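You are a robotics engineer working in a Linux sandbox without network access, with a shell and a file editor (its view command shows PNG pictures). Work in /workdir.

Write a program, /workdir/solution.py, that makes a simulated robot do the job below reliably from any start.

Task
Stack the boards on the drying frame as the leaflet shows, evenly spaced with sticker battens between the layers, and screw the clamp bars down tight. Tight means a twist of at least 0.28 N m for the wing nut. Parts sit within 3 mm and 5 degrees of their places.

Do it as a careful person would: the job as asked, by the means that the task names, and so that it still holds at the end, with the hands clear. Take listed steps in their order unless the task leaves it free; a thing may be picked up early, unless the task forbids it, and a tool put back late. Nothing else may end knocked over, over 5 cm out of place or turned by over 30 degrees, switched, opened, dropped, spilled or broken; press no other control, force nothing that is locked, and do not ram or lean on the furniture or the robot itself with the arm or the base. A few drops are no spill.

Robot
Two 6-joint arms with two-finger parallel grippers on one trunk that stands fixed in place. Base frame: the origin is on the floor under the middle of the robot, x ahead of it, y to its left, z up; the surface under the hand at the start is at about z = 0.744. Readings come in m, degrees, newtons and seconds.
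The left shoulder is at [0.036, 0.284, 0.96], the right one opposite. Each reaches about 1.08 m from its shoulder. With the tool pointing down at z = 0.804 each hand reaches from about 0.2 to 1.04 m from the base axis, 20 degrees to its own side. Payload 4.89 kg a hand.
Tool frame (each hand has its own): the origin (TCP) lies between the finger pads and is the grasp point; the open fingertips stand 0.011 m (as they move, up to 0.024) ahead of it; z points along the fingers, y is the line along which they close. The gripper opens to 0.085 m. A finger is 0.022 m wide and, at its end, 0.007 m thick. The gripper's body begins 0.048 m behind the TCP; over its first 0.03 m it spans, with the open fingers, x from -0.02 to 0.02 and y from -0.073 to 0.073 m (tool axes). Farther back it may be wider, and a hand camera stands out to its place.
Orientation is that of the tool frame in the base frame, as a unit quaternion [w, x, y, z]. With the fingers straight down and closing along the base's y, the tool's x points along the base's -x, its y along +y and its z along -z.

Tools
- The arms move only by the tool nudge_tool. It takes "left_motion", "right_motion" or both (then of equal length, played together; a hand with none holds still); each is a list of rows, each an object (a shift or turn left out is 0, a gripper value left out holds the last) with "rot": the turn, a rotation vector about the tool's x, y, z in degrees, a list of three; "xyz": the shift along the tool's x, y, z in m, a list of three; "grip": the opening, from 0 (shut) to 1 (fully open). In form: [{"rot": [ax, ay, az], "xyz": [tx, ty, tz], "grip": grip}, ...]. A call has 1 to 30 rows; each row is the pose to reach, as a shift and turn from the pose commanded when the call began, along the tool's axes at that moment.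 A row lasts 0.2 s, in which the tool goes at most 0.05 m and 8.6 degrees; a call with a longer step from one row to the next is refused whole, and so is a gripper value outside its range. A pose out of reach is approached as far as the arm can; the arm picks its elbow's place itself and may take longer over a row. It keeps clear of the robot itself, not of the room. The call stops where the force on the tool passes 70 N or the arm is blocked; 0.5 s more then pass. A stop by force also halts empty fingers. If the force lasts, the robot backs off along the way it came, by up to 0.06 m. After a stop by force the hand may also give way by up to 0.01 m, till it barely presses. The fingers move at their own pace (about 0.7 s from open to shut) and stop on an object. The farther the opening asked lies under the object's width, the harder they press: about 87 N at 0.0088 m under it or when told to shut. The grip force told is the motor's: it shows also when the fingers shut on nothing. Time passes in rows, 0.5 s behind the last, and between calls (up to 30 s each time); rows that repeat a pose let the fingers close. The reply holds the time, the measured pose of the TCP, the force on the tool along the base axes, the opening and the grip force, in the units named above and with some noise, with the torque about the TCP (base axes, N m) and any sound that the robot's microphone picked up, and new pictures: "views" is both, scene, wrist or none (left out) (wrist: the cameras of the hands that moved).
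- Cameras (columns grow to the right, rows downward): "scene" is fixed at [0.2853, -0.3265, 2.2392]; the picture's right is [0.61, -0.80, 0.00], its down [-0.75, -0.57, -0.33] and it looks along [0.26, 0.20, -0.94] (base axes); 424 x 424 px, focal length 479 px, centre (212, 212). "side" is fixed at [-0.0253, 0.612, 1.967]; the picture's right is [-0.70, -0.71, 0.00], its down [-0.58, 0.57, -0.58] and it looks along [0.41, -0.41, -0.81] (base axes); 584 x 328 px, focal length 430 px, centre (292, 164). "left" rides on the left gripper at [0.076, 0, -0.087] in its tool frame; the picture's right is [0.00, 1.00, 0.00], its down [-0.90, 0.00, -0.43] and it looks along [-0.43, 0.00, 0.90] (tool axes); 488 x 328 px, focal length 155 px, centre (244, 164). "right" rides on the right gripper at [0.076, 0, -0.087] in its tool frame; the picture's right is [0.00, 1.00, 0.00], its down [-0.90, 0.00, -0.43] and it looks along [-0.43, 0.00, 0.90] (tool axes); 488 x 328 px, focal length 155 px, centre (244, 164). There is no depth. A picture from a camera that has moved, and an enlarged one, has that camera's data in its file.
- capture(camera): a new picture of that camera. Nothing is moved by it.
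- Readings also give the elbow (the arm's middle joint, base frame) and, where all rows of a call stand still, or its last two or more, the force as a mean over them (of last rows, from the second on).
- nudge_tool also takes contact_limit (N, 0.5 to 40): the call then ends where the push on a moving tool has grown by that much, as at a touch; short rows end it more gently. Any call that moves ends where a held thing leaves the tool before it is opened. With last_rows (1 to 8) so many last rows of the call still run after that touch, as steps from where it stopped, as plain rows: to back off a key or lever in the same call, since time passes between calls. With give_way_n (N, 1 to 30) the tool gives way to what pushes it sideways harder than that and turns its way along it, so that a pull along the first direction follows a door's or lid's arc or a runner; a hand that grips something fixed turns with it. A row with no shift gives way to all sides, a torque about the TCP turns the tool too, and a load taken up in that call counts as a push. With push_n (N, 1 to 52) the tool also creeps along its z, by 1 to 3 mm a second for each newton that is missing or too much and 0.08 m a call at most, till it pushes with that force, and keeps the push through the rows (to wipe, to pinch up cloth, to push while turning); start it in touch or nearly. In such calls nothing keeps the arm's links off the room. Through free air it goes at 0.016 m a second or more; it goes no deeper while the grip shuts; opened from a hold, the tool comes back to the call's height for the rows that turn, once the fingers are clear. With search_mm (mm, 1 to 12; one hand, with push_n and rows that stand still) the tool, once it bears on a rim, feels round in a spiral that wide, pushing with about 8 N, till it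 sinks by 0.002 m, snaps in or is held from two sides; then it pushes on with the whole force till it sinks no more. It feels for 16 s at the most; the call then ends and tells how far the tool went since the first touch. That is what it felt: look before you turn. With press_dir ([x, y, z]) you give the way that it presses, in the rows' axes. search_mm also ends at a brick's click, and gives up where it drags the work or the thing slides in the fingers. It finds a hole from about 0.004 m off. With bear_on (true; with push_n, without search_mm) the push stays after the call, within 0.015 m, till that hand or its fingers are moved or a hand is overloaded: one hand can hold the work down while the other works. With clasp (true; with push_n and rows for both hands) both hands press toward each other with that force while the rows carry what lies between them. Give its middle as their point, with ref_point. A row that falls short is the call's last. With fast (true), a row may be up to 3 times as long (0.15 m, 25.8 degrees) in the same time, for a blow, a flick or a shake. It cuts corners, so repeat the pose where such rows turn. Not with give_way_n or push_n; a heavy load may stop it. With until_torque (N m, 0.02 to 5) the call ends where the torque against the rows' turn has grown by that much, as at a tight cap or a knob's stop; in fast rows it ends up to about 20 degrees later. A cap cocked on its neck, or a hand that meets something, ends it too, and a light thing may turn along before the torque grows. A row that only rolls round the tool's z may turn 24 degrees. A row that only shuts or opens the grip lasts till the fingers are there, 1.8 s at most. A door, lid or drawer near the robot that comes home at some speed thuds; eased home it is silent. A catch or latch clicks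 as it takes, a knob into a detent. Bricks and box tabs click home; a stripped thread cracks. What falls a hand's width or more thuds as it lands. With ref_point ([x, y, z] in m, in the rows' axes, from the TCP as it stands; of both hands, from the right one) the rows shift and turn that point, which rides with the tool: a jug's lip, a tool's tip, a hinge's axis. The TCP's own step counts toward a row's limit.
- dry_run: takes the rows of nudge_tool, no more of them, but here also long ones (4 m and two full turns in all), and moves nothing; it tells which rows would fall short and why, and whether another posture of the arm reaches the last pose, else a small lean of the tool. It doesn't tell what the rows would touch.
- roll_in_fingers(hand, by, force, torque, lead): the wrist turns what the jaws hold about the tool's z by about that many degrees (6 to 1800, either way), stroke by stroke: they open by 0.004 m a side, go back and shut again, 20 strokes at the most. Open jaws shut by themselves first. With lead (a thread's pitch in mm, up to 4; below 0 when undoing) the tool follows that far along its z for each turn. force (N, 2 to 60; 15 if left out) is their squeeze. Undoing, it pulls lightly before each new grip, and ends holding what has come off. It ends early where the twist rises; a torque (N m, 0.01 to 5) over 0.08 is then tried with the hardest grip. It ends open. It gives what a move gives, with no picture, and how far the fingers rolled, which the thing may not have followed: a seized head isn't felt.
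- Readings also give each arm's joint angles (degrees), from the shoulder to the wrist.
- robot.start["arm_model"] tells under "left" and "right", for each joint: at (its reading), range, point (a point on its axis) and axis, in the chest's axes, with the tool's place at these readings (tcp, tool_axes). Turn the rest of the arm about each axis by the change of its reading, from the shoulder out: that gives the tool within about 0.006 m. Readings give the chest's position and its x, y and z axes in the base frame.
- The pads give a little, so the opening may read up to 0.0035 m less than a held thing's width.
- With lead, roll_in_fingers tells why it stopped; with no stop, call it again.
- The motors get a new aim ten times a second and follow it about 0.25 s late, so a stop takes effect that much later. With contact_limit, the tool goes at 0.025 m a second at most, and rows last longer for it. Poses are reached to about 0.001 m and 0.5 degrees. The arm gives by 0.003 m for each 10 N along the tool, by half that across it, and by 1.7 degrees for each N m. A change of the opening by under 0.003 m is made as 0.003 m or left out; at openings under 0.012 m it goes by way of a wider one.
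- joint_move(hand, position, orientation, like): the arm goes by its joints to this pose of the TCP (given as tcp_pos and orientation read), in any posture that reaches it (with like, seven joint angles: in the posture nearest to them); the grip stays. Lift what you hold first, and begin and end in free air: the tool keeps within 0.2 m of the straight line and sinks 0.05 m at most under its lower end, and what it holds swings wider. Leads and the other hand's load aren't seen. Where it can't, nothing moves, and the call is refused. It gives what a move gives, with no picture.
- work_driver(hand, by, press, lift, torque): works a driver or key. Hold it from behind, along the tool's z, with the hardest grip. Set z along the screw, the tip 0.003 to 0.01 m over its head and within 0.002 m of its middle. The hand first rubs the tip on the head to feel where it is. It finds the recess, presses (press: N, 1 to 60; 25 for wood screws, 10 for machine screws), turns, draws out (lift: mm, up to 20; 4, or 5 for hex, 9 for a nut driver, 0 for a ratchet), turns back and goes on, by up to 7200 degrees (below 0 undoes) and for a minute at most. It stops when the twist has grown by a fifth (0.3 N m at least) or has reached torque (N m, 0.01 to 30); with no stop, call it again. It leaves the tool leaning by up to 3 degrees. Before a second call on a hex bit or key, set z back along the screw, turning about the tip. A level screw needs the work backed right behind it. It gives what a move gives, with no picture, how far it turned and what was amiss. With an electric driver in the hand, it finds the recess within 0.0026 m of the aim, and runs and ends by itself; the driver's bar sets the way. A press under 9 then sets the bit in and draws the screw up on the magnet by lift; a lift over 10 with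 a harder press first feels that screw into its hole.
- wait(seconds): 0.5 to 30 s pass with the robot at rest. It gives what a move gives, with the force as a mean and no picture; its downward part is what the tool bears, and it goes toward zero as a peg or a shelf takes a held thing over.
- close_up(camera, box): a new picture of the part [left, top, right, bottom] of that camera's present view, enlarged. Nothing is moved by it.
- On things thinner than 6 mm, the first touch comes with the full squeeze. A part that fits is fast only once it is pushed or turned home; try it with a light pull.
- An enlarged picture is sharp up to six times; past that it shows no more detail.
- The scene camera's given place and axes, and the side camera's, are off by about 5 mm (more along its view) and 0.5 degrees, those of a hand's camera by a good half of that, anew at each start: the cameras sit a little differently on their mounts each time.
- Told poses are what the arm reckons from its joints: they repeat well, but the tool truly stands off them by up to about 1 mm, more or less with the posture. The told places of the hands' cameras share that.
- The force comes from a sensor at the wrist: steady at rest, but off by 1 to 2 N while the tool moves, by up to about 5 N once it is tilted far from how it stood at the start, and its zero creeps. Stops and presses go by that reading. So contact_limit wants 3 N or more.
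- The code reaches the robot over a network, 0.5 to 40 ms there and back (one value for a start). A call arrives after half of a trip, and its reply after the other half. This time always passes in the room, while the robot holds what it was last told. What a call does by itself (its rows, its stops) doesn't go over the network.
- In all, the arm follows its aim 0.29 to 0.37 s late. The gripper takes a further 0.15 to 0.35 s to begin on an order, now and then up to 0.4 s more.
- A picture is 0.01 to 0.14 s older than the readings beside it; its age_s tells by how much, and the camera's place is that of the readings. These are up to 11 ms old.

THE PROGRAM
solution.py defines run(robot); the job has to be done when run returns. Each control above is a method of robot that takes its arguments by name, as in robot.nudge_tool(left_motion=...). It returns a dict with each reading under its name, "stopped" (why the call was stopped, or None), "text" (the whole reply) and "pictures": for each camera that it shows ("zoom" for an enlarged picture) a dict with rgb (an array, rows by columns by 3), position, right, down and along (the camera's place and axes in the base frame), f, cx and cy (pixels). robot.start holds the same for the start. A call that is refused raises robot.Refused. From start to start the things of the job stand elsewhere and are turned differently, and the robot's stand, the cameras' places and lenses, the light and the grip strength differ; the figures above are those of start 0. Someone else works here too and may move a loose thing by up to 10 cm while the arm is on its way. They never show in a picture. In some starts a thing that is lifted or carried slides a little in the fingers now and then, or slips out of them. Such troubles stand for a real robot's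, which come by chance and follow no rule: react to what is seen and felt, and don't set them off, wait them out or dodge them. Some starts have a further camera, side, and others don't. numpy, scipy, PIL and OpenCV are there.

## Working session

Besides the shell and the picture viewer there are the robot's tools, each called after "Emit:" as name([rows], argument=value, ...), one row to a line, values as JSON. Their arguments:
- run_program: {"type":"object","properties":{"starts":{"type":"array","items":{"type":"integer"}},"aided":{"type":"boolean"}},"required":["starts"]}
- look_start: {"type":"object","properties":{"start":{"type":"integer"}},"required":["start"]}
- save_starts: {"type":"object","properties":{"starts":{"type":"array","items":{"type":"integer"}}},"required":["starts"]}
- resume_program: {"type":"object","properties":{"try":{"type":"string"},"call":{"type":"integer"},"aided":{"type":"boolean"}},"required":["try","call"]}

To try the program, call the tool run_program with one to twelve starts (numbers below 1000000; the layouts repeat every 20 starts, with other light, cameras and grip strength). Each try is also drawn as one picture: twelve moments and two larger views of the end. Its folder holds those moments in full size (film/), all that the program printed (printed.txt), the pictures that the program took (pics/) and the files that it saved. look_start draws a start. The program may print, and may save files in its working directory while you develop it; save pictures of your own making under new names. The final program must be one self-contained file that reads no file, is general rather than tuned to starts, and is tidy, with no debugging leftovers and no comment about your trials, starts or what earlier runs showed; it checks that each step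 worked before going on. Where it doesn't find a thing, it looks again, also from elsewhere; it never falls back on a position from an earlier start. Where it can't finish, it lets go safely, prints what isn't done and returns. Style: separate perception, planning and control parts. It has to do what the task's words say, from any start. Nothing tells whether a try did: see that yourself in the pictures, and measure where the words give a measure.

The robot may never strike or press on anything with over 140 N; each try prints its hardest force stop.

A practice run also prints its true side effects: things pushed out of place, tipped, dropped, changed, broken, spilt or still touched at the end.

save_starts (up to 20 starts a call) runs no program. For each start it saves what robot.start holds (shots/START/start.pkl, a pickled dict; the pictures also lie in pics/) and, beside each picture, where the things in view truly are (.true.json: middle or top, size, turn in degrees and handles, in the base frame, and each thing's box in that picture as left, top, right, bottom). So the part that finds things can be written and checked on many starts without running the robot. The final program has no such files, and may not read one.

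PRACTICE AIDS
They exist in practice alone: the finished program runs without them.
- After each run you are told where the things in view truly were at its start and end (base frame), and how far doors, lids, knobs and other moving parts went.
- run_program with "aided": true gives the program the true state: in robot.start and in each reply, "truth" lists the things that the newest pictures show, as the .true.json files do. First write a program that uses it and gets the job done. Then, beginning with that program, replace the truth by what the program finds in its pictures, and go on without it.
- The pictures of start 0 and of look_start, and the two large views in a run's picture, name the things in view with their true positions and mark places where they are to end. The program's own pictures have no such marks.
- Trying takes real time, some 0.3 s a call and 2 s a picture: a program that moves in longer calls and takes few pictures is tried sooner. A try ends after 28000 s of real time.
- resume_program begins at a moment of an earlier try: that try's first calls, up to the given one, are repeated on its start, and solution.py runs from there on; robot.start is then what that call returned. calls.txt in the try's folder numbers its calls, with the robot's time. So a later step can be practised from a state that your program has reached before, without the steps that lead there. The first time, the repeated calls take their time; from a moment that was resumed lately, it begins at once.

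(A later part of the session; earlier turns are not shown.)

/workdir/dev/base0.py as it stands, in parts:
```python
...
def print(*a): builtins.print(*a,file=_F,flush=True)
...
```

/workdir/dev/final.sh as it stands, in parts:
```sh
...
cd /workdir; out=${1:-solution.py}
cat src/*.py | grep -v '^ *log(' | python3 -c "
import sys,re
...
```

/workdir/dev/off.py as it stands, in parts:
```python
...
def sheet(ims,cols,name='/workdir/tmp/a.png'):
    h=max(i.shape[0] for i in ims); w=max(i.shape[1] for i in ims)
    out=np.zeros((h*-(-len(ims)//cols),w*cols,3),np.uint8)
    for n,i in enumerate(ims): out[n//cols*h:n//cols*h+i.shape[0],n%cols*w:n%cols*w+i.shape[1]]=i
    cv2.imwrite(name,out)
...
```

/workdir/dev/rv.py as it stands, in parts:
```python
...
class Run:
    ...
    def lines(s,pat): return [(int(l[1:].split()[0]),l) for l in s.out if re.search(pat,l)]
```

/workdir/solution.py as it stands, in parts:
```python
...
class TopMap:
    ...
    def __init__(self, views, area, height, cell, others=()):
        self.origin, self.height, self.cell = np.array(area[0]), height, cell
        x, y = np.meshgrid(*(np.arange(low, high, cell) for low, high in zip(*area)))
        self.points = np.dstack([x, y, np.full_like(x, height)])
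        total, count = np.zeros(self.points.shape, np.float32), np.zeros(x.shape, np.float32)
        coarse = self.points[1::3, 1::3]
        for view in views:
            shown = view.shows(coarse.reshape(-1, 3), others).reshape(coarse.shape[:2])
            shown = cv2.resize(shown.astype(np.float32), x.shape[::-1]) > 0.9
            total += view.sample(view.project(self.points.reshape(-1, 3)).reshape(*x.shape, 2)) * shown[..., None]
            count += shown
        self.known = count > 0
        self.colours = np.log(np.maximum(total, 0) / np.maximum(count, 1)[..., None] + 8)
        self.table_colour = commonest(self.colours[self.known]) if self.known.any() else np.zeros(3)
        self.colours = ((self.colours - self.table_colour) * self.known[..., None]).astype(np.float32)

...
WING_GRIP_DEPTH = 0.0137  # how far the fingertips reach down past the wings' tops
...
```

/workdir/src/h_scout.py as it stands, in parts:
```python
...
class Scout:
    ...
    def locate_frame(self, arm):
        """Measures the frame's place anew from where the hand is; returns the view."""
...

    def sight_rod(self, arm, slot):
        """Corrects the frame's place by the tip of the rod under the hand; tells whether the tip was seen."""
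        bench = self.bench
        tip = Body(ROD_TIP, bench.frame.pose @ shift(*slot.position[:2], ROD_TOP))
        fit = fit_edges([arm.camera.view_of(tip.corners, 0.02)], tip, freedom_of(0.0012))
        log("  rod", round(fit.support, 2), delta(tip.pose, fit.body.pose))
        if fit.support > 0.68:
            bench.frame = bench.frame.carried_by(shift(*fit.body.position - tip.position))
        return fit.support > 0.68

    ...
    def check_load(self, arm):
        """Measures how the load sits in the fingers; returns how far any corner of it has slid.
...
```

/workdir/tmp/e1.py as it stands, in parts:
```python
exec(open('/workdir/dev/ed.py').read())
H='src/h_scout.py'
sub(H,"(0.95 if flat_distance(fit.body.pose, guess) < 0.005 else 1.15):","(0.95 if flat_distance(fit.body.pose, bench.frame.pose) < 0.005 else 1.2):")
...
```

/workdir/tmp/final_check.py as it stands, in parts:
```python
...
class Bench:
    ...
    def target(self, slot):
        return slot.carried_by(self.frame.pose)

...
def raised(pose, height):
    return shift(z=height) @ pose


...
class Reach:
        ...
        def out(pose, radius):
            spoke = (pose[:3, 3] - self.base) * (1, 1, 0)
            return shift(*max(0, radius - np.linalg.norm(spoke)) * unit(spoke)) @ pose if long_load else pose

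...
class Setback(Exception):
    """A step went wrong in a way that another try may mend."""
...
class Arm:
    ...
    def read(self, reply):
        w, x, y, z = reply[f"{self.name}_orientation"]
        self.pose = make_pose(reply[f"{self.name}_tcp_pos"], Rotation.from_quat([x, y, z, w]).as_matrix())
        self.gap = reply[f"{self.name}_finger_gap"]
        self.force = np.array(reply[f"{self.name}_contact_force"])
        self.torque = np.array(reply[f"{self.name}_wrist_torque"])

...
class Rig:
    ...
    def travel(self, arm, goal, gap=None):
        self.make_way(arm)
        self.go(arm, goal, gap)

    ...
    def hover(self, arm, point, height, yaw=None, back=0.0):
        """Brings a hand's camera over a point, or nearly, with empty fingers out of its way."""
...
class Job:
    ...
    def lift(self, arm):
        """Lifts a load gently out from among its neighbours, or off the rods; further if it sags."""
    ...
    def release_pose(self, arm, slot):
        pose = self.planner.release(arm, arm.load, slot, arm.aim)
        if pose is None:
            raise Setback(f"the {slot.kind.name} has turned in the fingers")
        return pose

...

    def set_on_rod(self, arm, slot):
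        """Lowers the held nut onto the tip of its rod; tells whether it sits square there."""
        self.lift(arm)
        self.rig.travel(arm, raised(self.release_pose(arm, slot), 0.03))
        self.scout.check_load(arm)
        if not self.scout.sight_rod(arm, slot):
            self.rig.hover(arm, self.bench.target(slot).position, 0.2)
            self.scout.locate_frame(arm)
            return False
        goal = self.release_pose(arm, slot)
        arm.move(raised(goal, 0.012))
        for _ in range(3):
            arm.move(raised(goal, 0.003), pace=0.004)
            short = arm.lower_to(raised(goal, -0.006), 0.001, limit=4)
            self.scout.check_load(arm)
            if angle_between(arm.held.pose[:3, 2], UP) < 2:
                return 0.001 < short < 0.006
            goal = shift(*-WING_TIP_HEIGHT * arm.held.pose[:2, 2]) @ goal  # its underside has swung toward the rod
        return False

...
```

```bash
cd /workdir && cat > dev/margins.py <<'E'
import sys,glob,re,numpy as np
from collections import defaultdict,Counter
M=defaultdict(list); C=Counter()
for d in [d for a in sys.argv[1:] for d in sorted(glob.glob(f'/workdir/runs/{a}*'))]:
    if d.endswith('044_start425'): continue
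    n=d.split('/')[-1].replace('_start','/'); kind=''
    for l in open(d+'/out.txt'):
        w=l.split(); t=n+':'+w[0][1:]
        if len(w)<3: continue
        if w[2]=='SLOT': kind=w[-1]
        if w[2]=='calibrated': M['calib .7'].append((float(w[4]),t))
        if w[2]=='leaflet': M['leaflet .8'].append((float(w[4].strip('(,')) if w[4]!='None' else 0,t))
        if w[2]=='frame': M['frame .95'].append((float(w[3])+float(w[4]),t))
        if w[2]=='rod': M['rod .68'].append((float(w[3]),t))
        if w[2]=='still': M['still .45'].append((float(w[4]),t)); M['still end .25'].append((float(w[5]),t))
        if w[2]=='load': M['load .55 '+kind].append((float(w[3]),t))
        if w[2]=='RESULT': M['result .55'].append((float(w[5]),t)); M['result end .3'].append((float(w[6]),t))
        if w[2:5]==['nut','on','rod']: M['nut on rod .7'].append((float(w[5]),t))
        elif w[2]=='nut': M['nut .7'].append((float(w[3].strip('(,')) if w[3]!='None' else 0,t))
        if w[2]=='inspect' and w[-1]=='False': C[n,'notwhole']+=1
        if w[2] in('TRACED','DETOUR','SEARCH','REFUSED'): C[n,w[2]]+=1
        if 'no entry' in l: C[n,'noentry']+=1
for k,v in M.items(): v.sort(); print(k,len(v),' '.join(f'{a:.2f}@{b}' for a,b in v[:5]))
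print(' '.join(f'{a}:{b}={c}' for (a,b),c in C.items()))
E
python3 dev/margins.py 044 048; python3 dev/tq.py 048
```

```text
calib .7 38 0.85@044/434:34 0.85@044/424:19 0.85@044/432:34 0.85@044/426:32 0.85@044/428:34
leaflet .8 20 0.62@044/428:41 0.90@044/428:44 0.94@044/426:39 0.94@044/430:41 0.96@048/1010:41
still .45 472 0.26@044/432:46 0.31@048/435:46 0.43@048/1019:71 0.66@044/427:424 0.83@048/1001:72
still end .25 472 0.00@048/1001:72 0.00@048/1019:71 0.03@044/433:178 0.04@048/435:46 0.07@044/432:46
load .55 board 739 0.82@048/437:58 0.84@044/434:345 0.84@048/1001:51 0.84@048/1010:353 0.85@044/426:387
frame .95 633 1.47@048/1001:153 1.49@048/1001:427 1.50@044/434:359 1.51@048/437:938 1.54@044/424:505
result .55 962 0.73@048/1019:404 0.76@044/423:374 0.76@048/1001:153 0.76@048/1010:367 0.77@044/428:399
result end .3 962 0.62@048/1019:235 0.65@044/433:996 0.71@048/1019:375 0.72@044/424:532 0.72@044/427:453
load .55 batten 315 0.91@044/421:267 0.93@048/1010:302 0.93@048/437:130 0.94@048/435:281 0.95@044/432:319
load .55 bar 157 0.85@048/436:432 0.87@048/1001:476 0.89@044/422:430 0.92@048/425:451 0.92@048/436:436
nut .7 179 0.05@048/435:742 0.07@048/437:605 0.14@048/1019:550 0.16@044/432:739 0.42@048/1010:653
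load .55 nut 562 0.82@048/438:696 0.85@044/434:721 0.86@048/425:483 0.87@048/1019:566 0.87@048/437:527
rod .68 77 0.71@048/1010:497 0.72@044/424:636 0.74@048/1019:500 0.77@048/1019:686 0.78@048/1010:713
nut on rod .7 76 0.96@044/428:924 0.97@048/1019:943 0.98@044/424:1006 0.98@044/434:829 0.98@048/438:882
044/421:SEARCH=3 044/421:TRACED=5 044/421:notwhole=1 044/423:notwhole=3 044/423:TRACED=1 044/424:TRACED=3 044/426:TRACED=2 044/426:notwhole=1 044/427:notwhole=1 044/428:SEARCH=4 044/430:notwhole=6 044/430:TRACED=3 044/430:SEARCH=2 044/432:notwhole=1 044/432:TRACED=1 044/433:notwhole=1 048/1001:notwhole=1 048/1001:SEARCH=1 048/1019:notwhole=1 048/425:TRACED=1 048/435:notwhole=1
```

View /workdir/tmp/a.png

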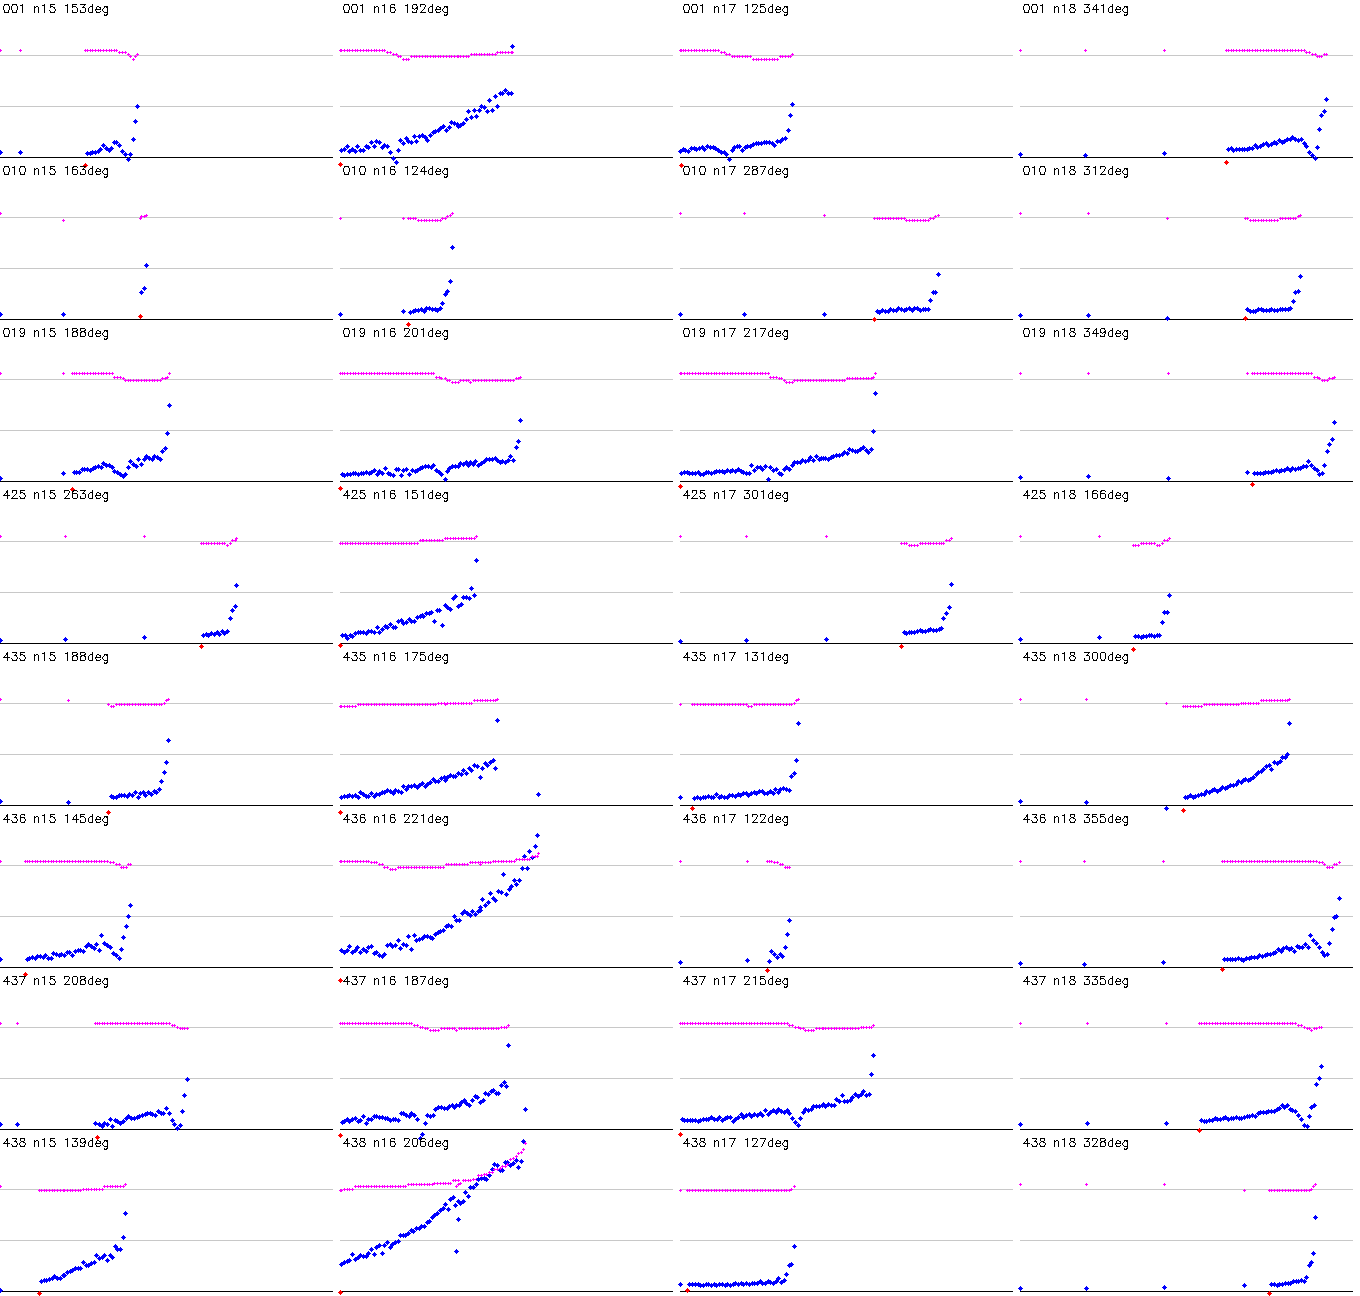

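```bash
cd /workdir && grep -a "   rod 0\.[0-7]" runs/0[34]*/out.txt | sed 's/  */ /g; s/runs\///; s/\/out.txt//' | cut -c1-75 | sort -k4 -n | head -24; grep -n "ROD_TIP" -A3 src/c_models.py | head; cat > tmp/q34.py <<'E'
exec(open('/workdir/dev/rv.py').read())
ims=[]
for n,c in(('048_start1010',497),('044_start424',636),('048_start1019',500),('048_start1019',686),('048_start1010',713),('048_start1001',None)):
    r=Run(n); c=c or r.lines('   rod ')[0][0]; ims.append(cv2.imread(r.F[c]))
sheet(ims,3)
E
python3 tmp/q34.py
```

```text
048_start1010:[497 864s] rod 0.71 [-0.3 -0. 0. ]mm [0. 0. 0.]deg
044_start424:[636 1119s] rod 0.72 [0.4 0. 0. ]mm [0. 0. 0.]deg
048_start1019:[500 885s] rod 0.74 [-0.2 1.3 0. ]mm [0. 0. 0.]deg
031_start216:[592 1052s] rod 0.77 [ 0. -0. 0.]mm [0. 0. 0.]deg
048_start1019:[686 1267s] rod 0.77 [-1. -2.4 0. ]mm [0. 0. 0.]deg
040_start410:[702 1236s] rod 0.78 [0.5 0.2 0. ]mm [0. 0. 0.]deg
040_start412:[778 1454s] rod 0.78 [ 1.1 -0.2 0. ]mm [0. 0. 0.]deg
048_start1010:[713 1282s] rod 0.78 [1.2 0.2 0. ]mm [0. 0. 0.]deg
164:ROD_TIP = Shape([cylinder(0.004, (-0.008, -0.0025)), cylinder(0.003, (-0.0001, 0))], spacing=0.002)
165-HOUSING = Shape([block((-0.054, 0.038), span(0.076), (-0.15, -0.084)),  # the gripper's motor and the hand camera
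166-                 block((0.066, 0.099), span(0.028), (-0.125, -0.085))], spacing=0.008)
167-
```

View /workdir/tmp/a.png

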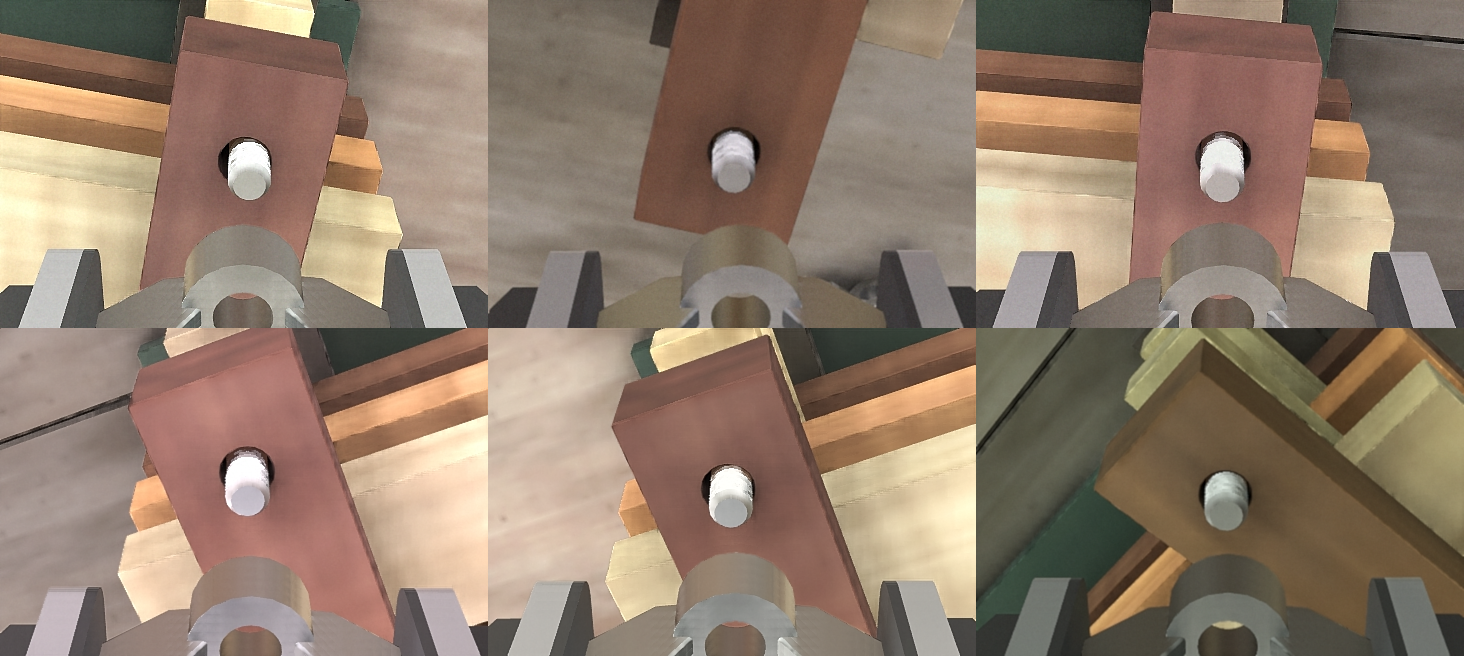

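```bash
cd /workdir && python3 - <<'E'
def sub(f,a,b):
    s=open(f).read(); assert s.count(a)==1,(f,a,s.count(a)); open(f,'w').write(s.replace(a,b))
h='src/h_scout.py'; j='src/i_job.py'
sub(h,'def sight_rod(self, arm, slot):','def sight_rod(self, arm, slot, least_support):')
sub(h,'''        if fit.support > 0.68:
            bench.frame''','''        if fit.support > least_support:
            bench.frame''')
sub(h,'return fit.support > 0.68','return fit.support > least_support')
sub(j,'''    def set_on_rod(self, arm, slot):
        """Lowers the held nut onto the tip of its rod; tells whether it sits square there."""
        self.lift(arm)
        self.rig.travel(arm, raised(self.release_pose(arm, slot), 0.03))
        self.scout.check_load(arm)
        if not self.scout.sight_rod(arm, slot):
            self.rig.hover(arm, self.bench.target(slot).position, 0.2)
            self.scout.locate_frame(arm)
            return False
''','''    def bring_over_rod(self, arm, slot):
        """Carries the held nut over its rod. A faint sight of the tip will do once the frame is measured anew."""
        self.lift(arm)
        for least_support in (0.68, 0.5):
            self.rig.travel(arm, raised(self.release_pose(arm, slot), 0.03))
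            self.scout.check_load(arm)
            if self.scout.sight_rod(arm, slot, least_support):
                return
            self.rig.hover(arm, self.bench.target(slot).position, 0.2)
            self.scout.locate_frame(arm)
        raise Setback("the tip of the rod was not seen")

    def set_on_rod(self, arm, slot):
        """Lowers the held nut onto the tip of its rod; tells whether it sits square there."""
        self.bring_over_rod(arm, slot)
''')
E
cat runs/04[48]*/out.txt | grep -a "   nut (" | awk '{print $4}' | tr -d '(,' | sort -n | head -16 | tr '\n' ' '; echo
dev/final.sh tmp/final_check.py | grep -v pyflakes
cat > dev/lint.py <<'E'
import ast,sys,re,builtins,symtable
s=open(sys.argv[1]).read(); t=ast.parse(s)
loads={n.id for n in ast.walk(t) if isinstance(n,ast.Name) and isinstance(n.ctx,ast.Load)}|{n.attr for n in ast.walk(t) if isinstance(n,ast.Attribute) and isinstance(n.ctx,ast.Load)}
top=symtable.symtable(s,'x','exec'); G={x.get_name() for x in top.get_symbols() if x.is_assigned() or x.is_imported() or x.is_namespace()}
print('unused',[n for n in G|{n.name for n in ast.walk(t) if isinstance(n,ast.FunctionDef)}|{n.attr for n in ast.walk(t) if isinstance(n,ast.Attribute) and isinstance(n.ctx,ast.Store)} if n not in loads and not n.startswith('__')])
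def walk(tb):
    for x in tb.get_symbols():
        if x.is_global() and x.get_name() not in G and not hasattr(builtins,x.get_name()): print('undefined',tb.get_name(),x.get_name())
    for c in tb.get_children(): walk(c)
walk(top)
for f in ast.walk(t):
    if isinstance(f,ast.FunctionDef):
        L={n.id for n in ast.walk(f) if isinstance(n,ast.Name) and isinstance(n.ctx,ast.Load)}|{n.target.id for n in ast.walk(f) if isinstance(n,ast.AugAssign) and isinstance(n.target,ast.Name)}
        u={n.id for n in ast.walk(f) if isinstance(n,ast.Name) and isinstance(n.ctx,ast.Store)}|{a.arg for a in f.args.args}
        u-=L|{'_','self'}
        if u: print('unused local',f.name,u)
E
python3 dev/lint.py tmp/final_check.py; grep -n -i "trial\|debug\|todo\|earlier run\|open(\|truth\|pickle\|imwrite\|layout\|print(" tmp/final_check.py | cut -c1-150
```

```text
0.05 0.07 0.14 0.16 0.42 0.48 0.49 0.5 0.58 0.9 0.91 0.91 0.92 0.93 0.93 0.93 
2444 tmp/final_check.py
unused ['WING_GRIP_DEPTH', 'run', 'origin']
undefined top self
1825:        print("The leaflet was not seen near the frame.")
2163:                print("Setback:", reason)
2427:            print("The hands could not be cleared:", reason)
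2432:            print(f"Not done. Not in place: {', '.join(missing) or 'nothing'}. Wing nuts not tight: {len(self.slack)}.")
2434:            print("The stack is built and all wing nuts are tight.")
2442:        print("Giving up:", reason)
```

```bash
cd /workdir && grep -n "WING_GRIP_DEPTH\|\.origin" src/*.py | cut -c1-170; grep -n "def top" -B2 -A3 src/c_models.py; python3 - <<'E'
import re,glob
for f in glob.glob('src/*.py'):
    s=open(f).read(); t=re.sub(r'^WING_GRIP_DEPTH = [^\n]*\n','',s,flags=re.M)
    t=t.replace("self.origin, self.height, self.cell = np.array(area[0]), height, cell","self.cell = cell" if not re.search(r'top\.height|self\.height\b(?!, self.cell)',t) else "self.height, self.cell = height, cell")
    if t!=s: open(f,'w').write(t); print('changed',f)
E
grep -n "self.cell = \|top\.height" src/*.py; dev/final.sh | grep -v pyflakes; python3 dev/lint.py solution.py; cp -r src tmp/src_049; md5sum solution.py
```

```text
src/e_find.py:14:        self.origin, self.height, self.cell = np.array(area[0]), height, cell
src/f_plan.py:10:WING_GRIP_DEPTH = 0.0137  # how far the fingertips reach down past the wings' tops
55-
56-    @property
57:    def top(self):
58-        return self.corners[:, 2].max()
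59-
60-    @property
changed src/e_find.py
changed src/f_plan.py
src/e_find.py:14:        self.cell = cell
2443 solution.py
unused ['run']
undefined top self
976b8cef0f12f59a87f5a819c2d7c9ef  solution.py
```

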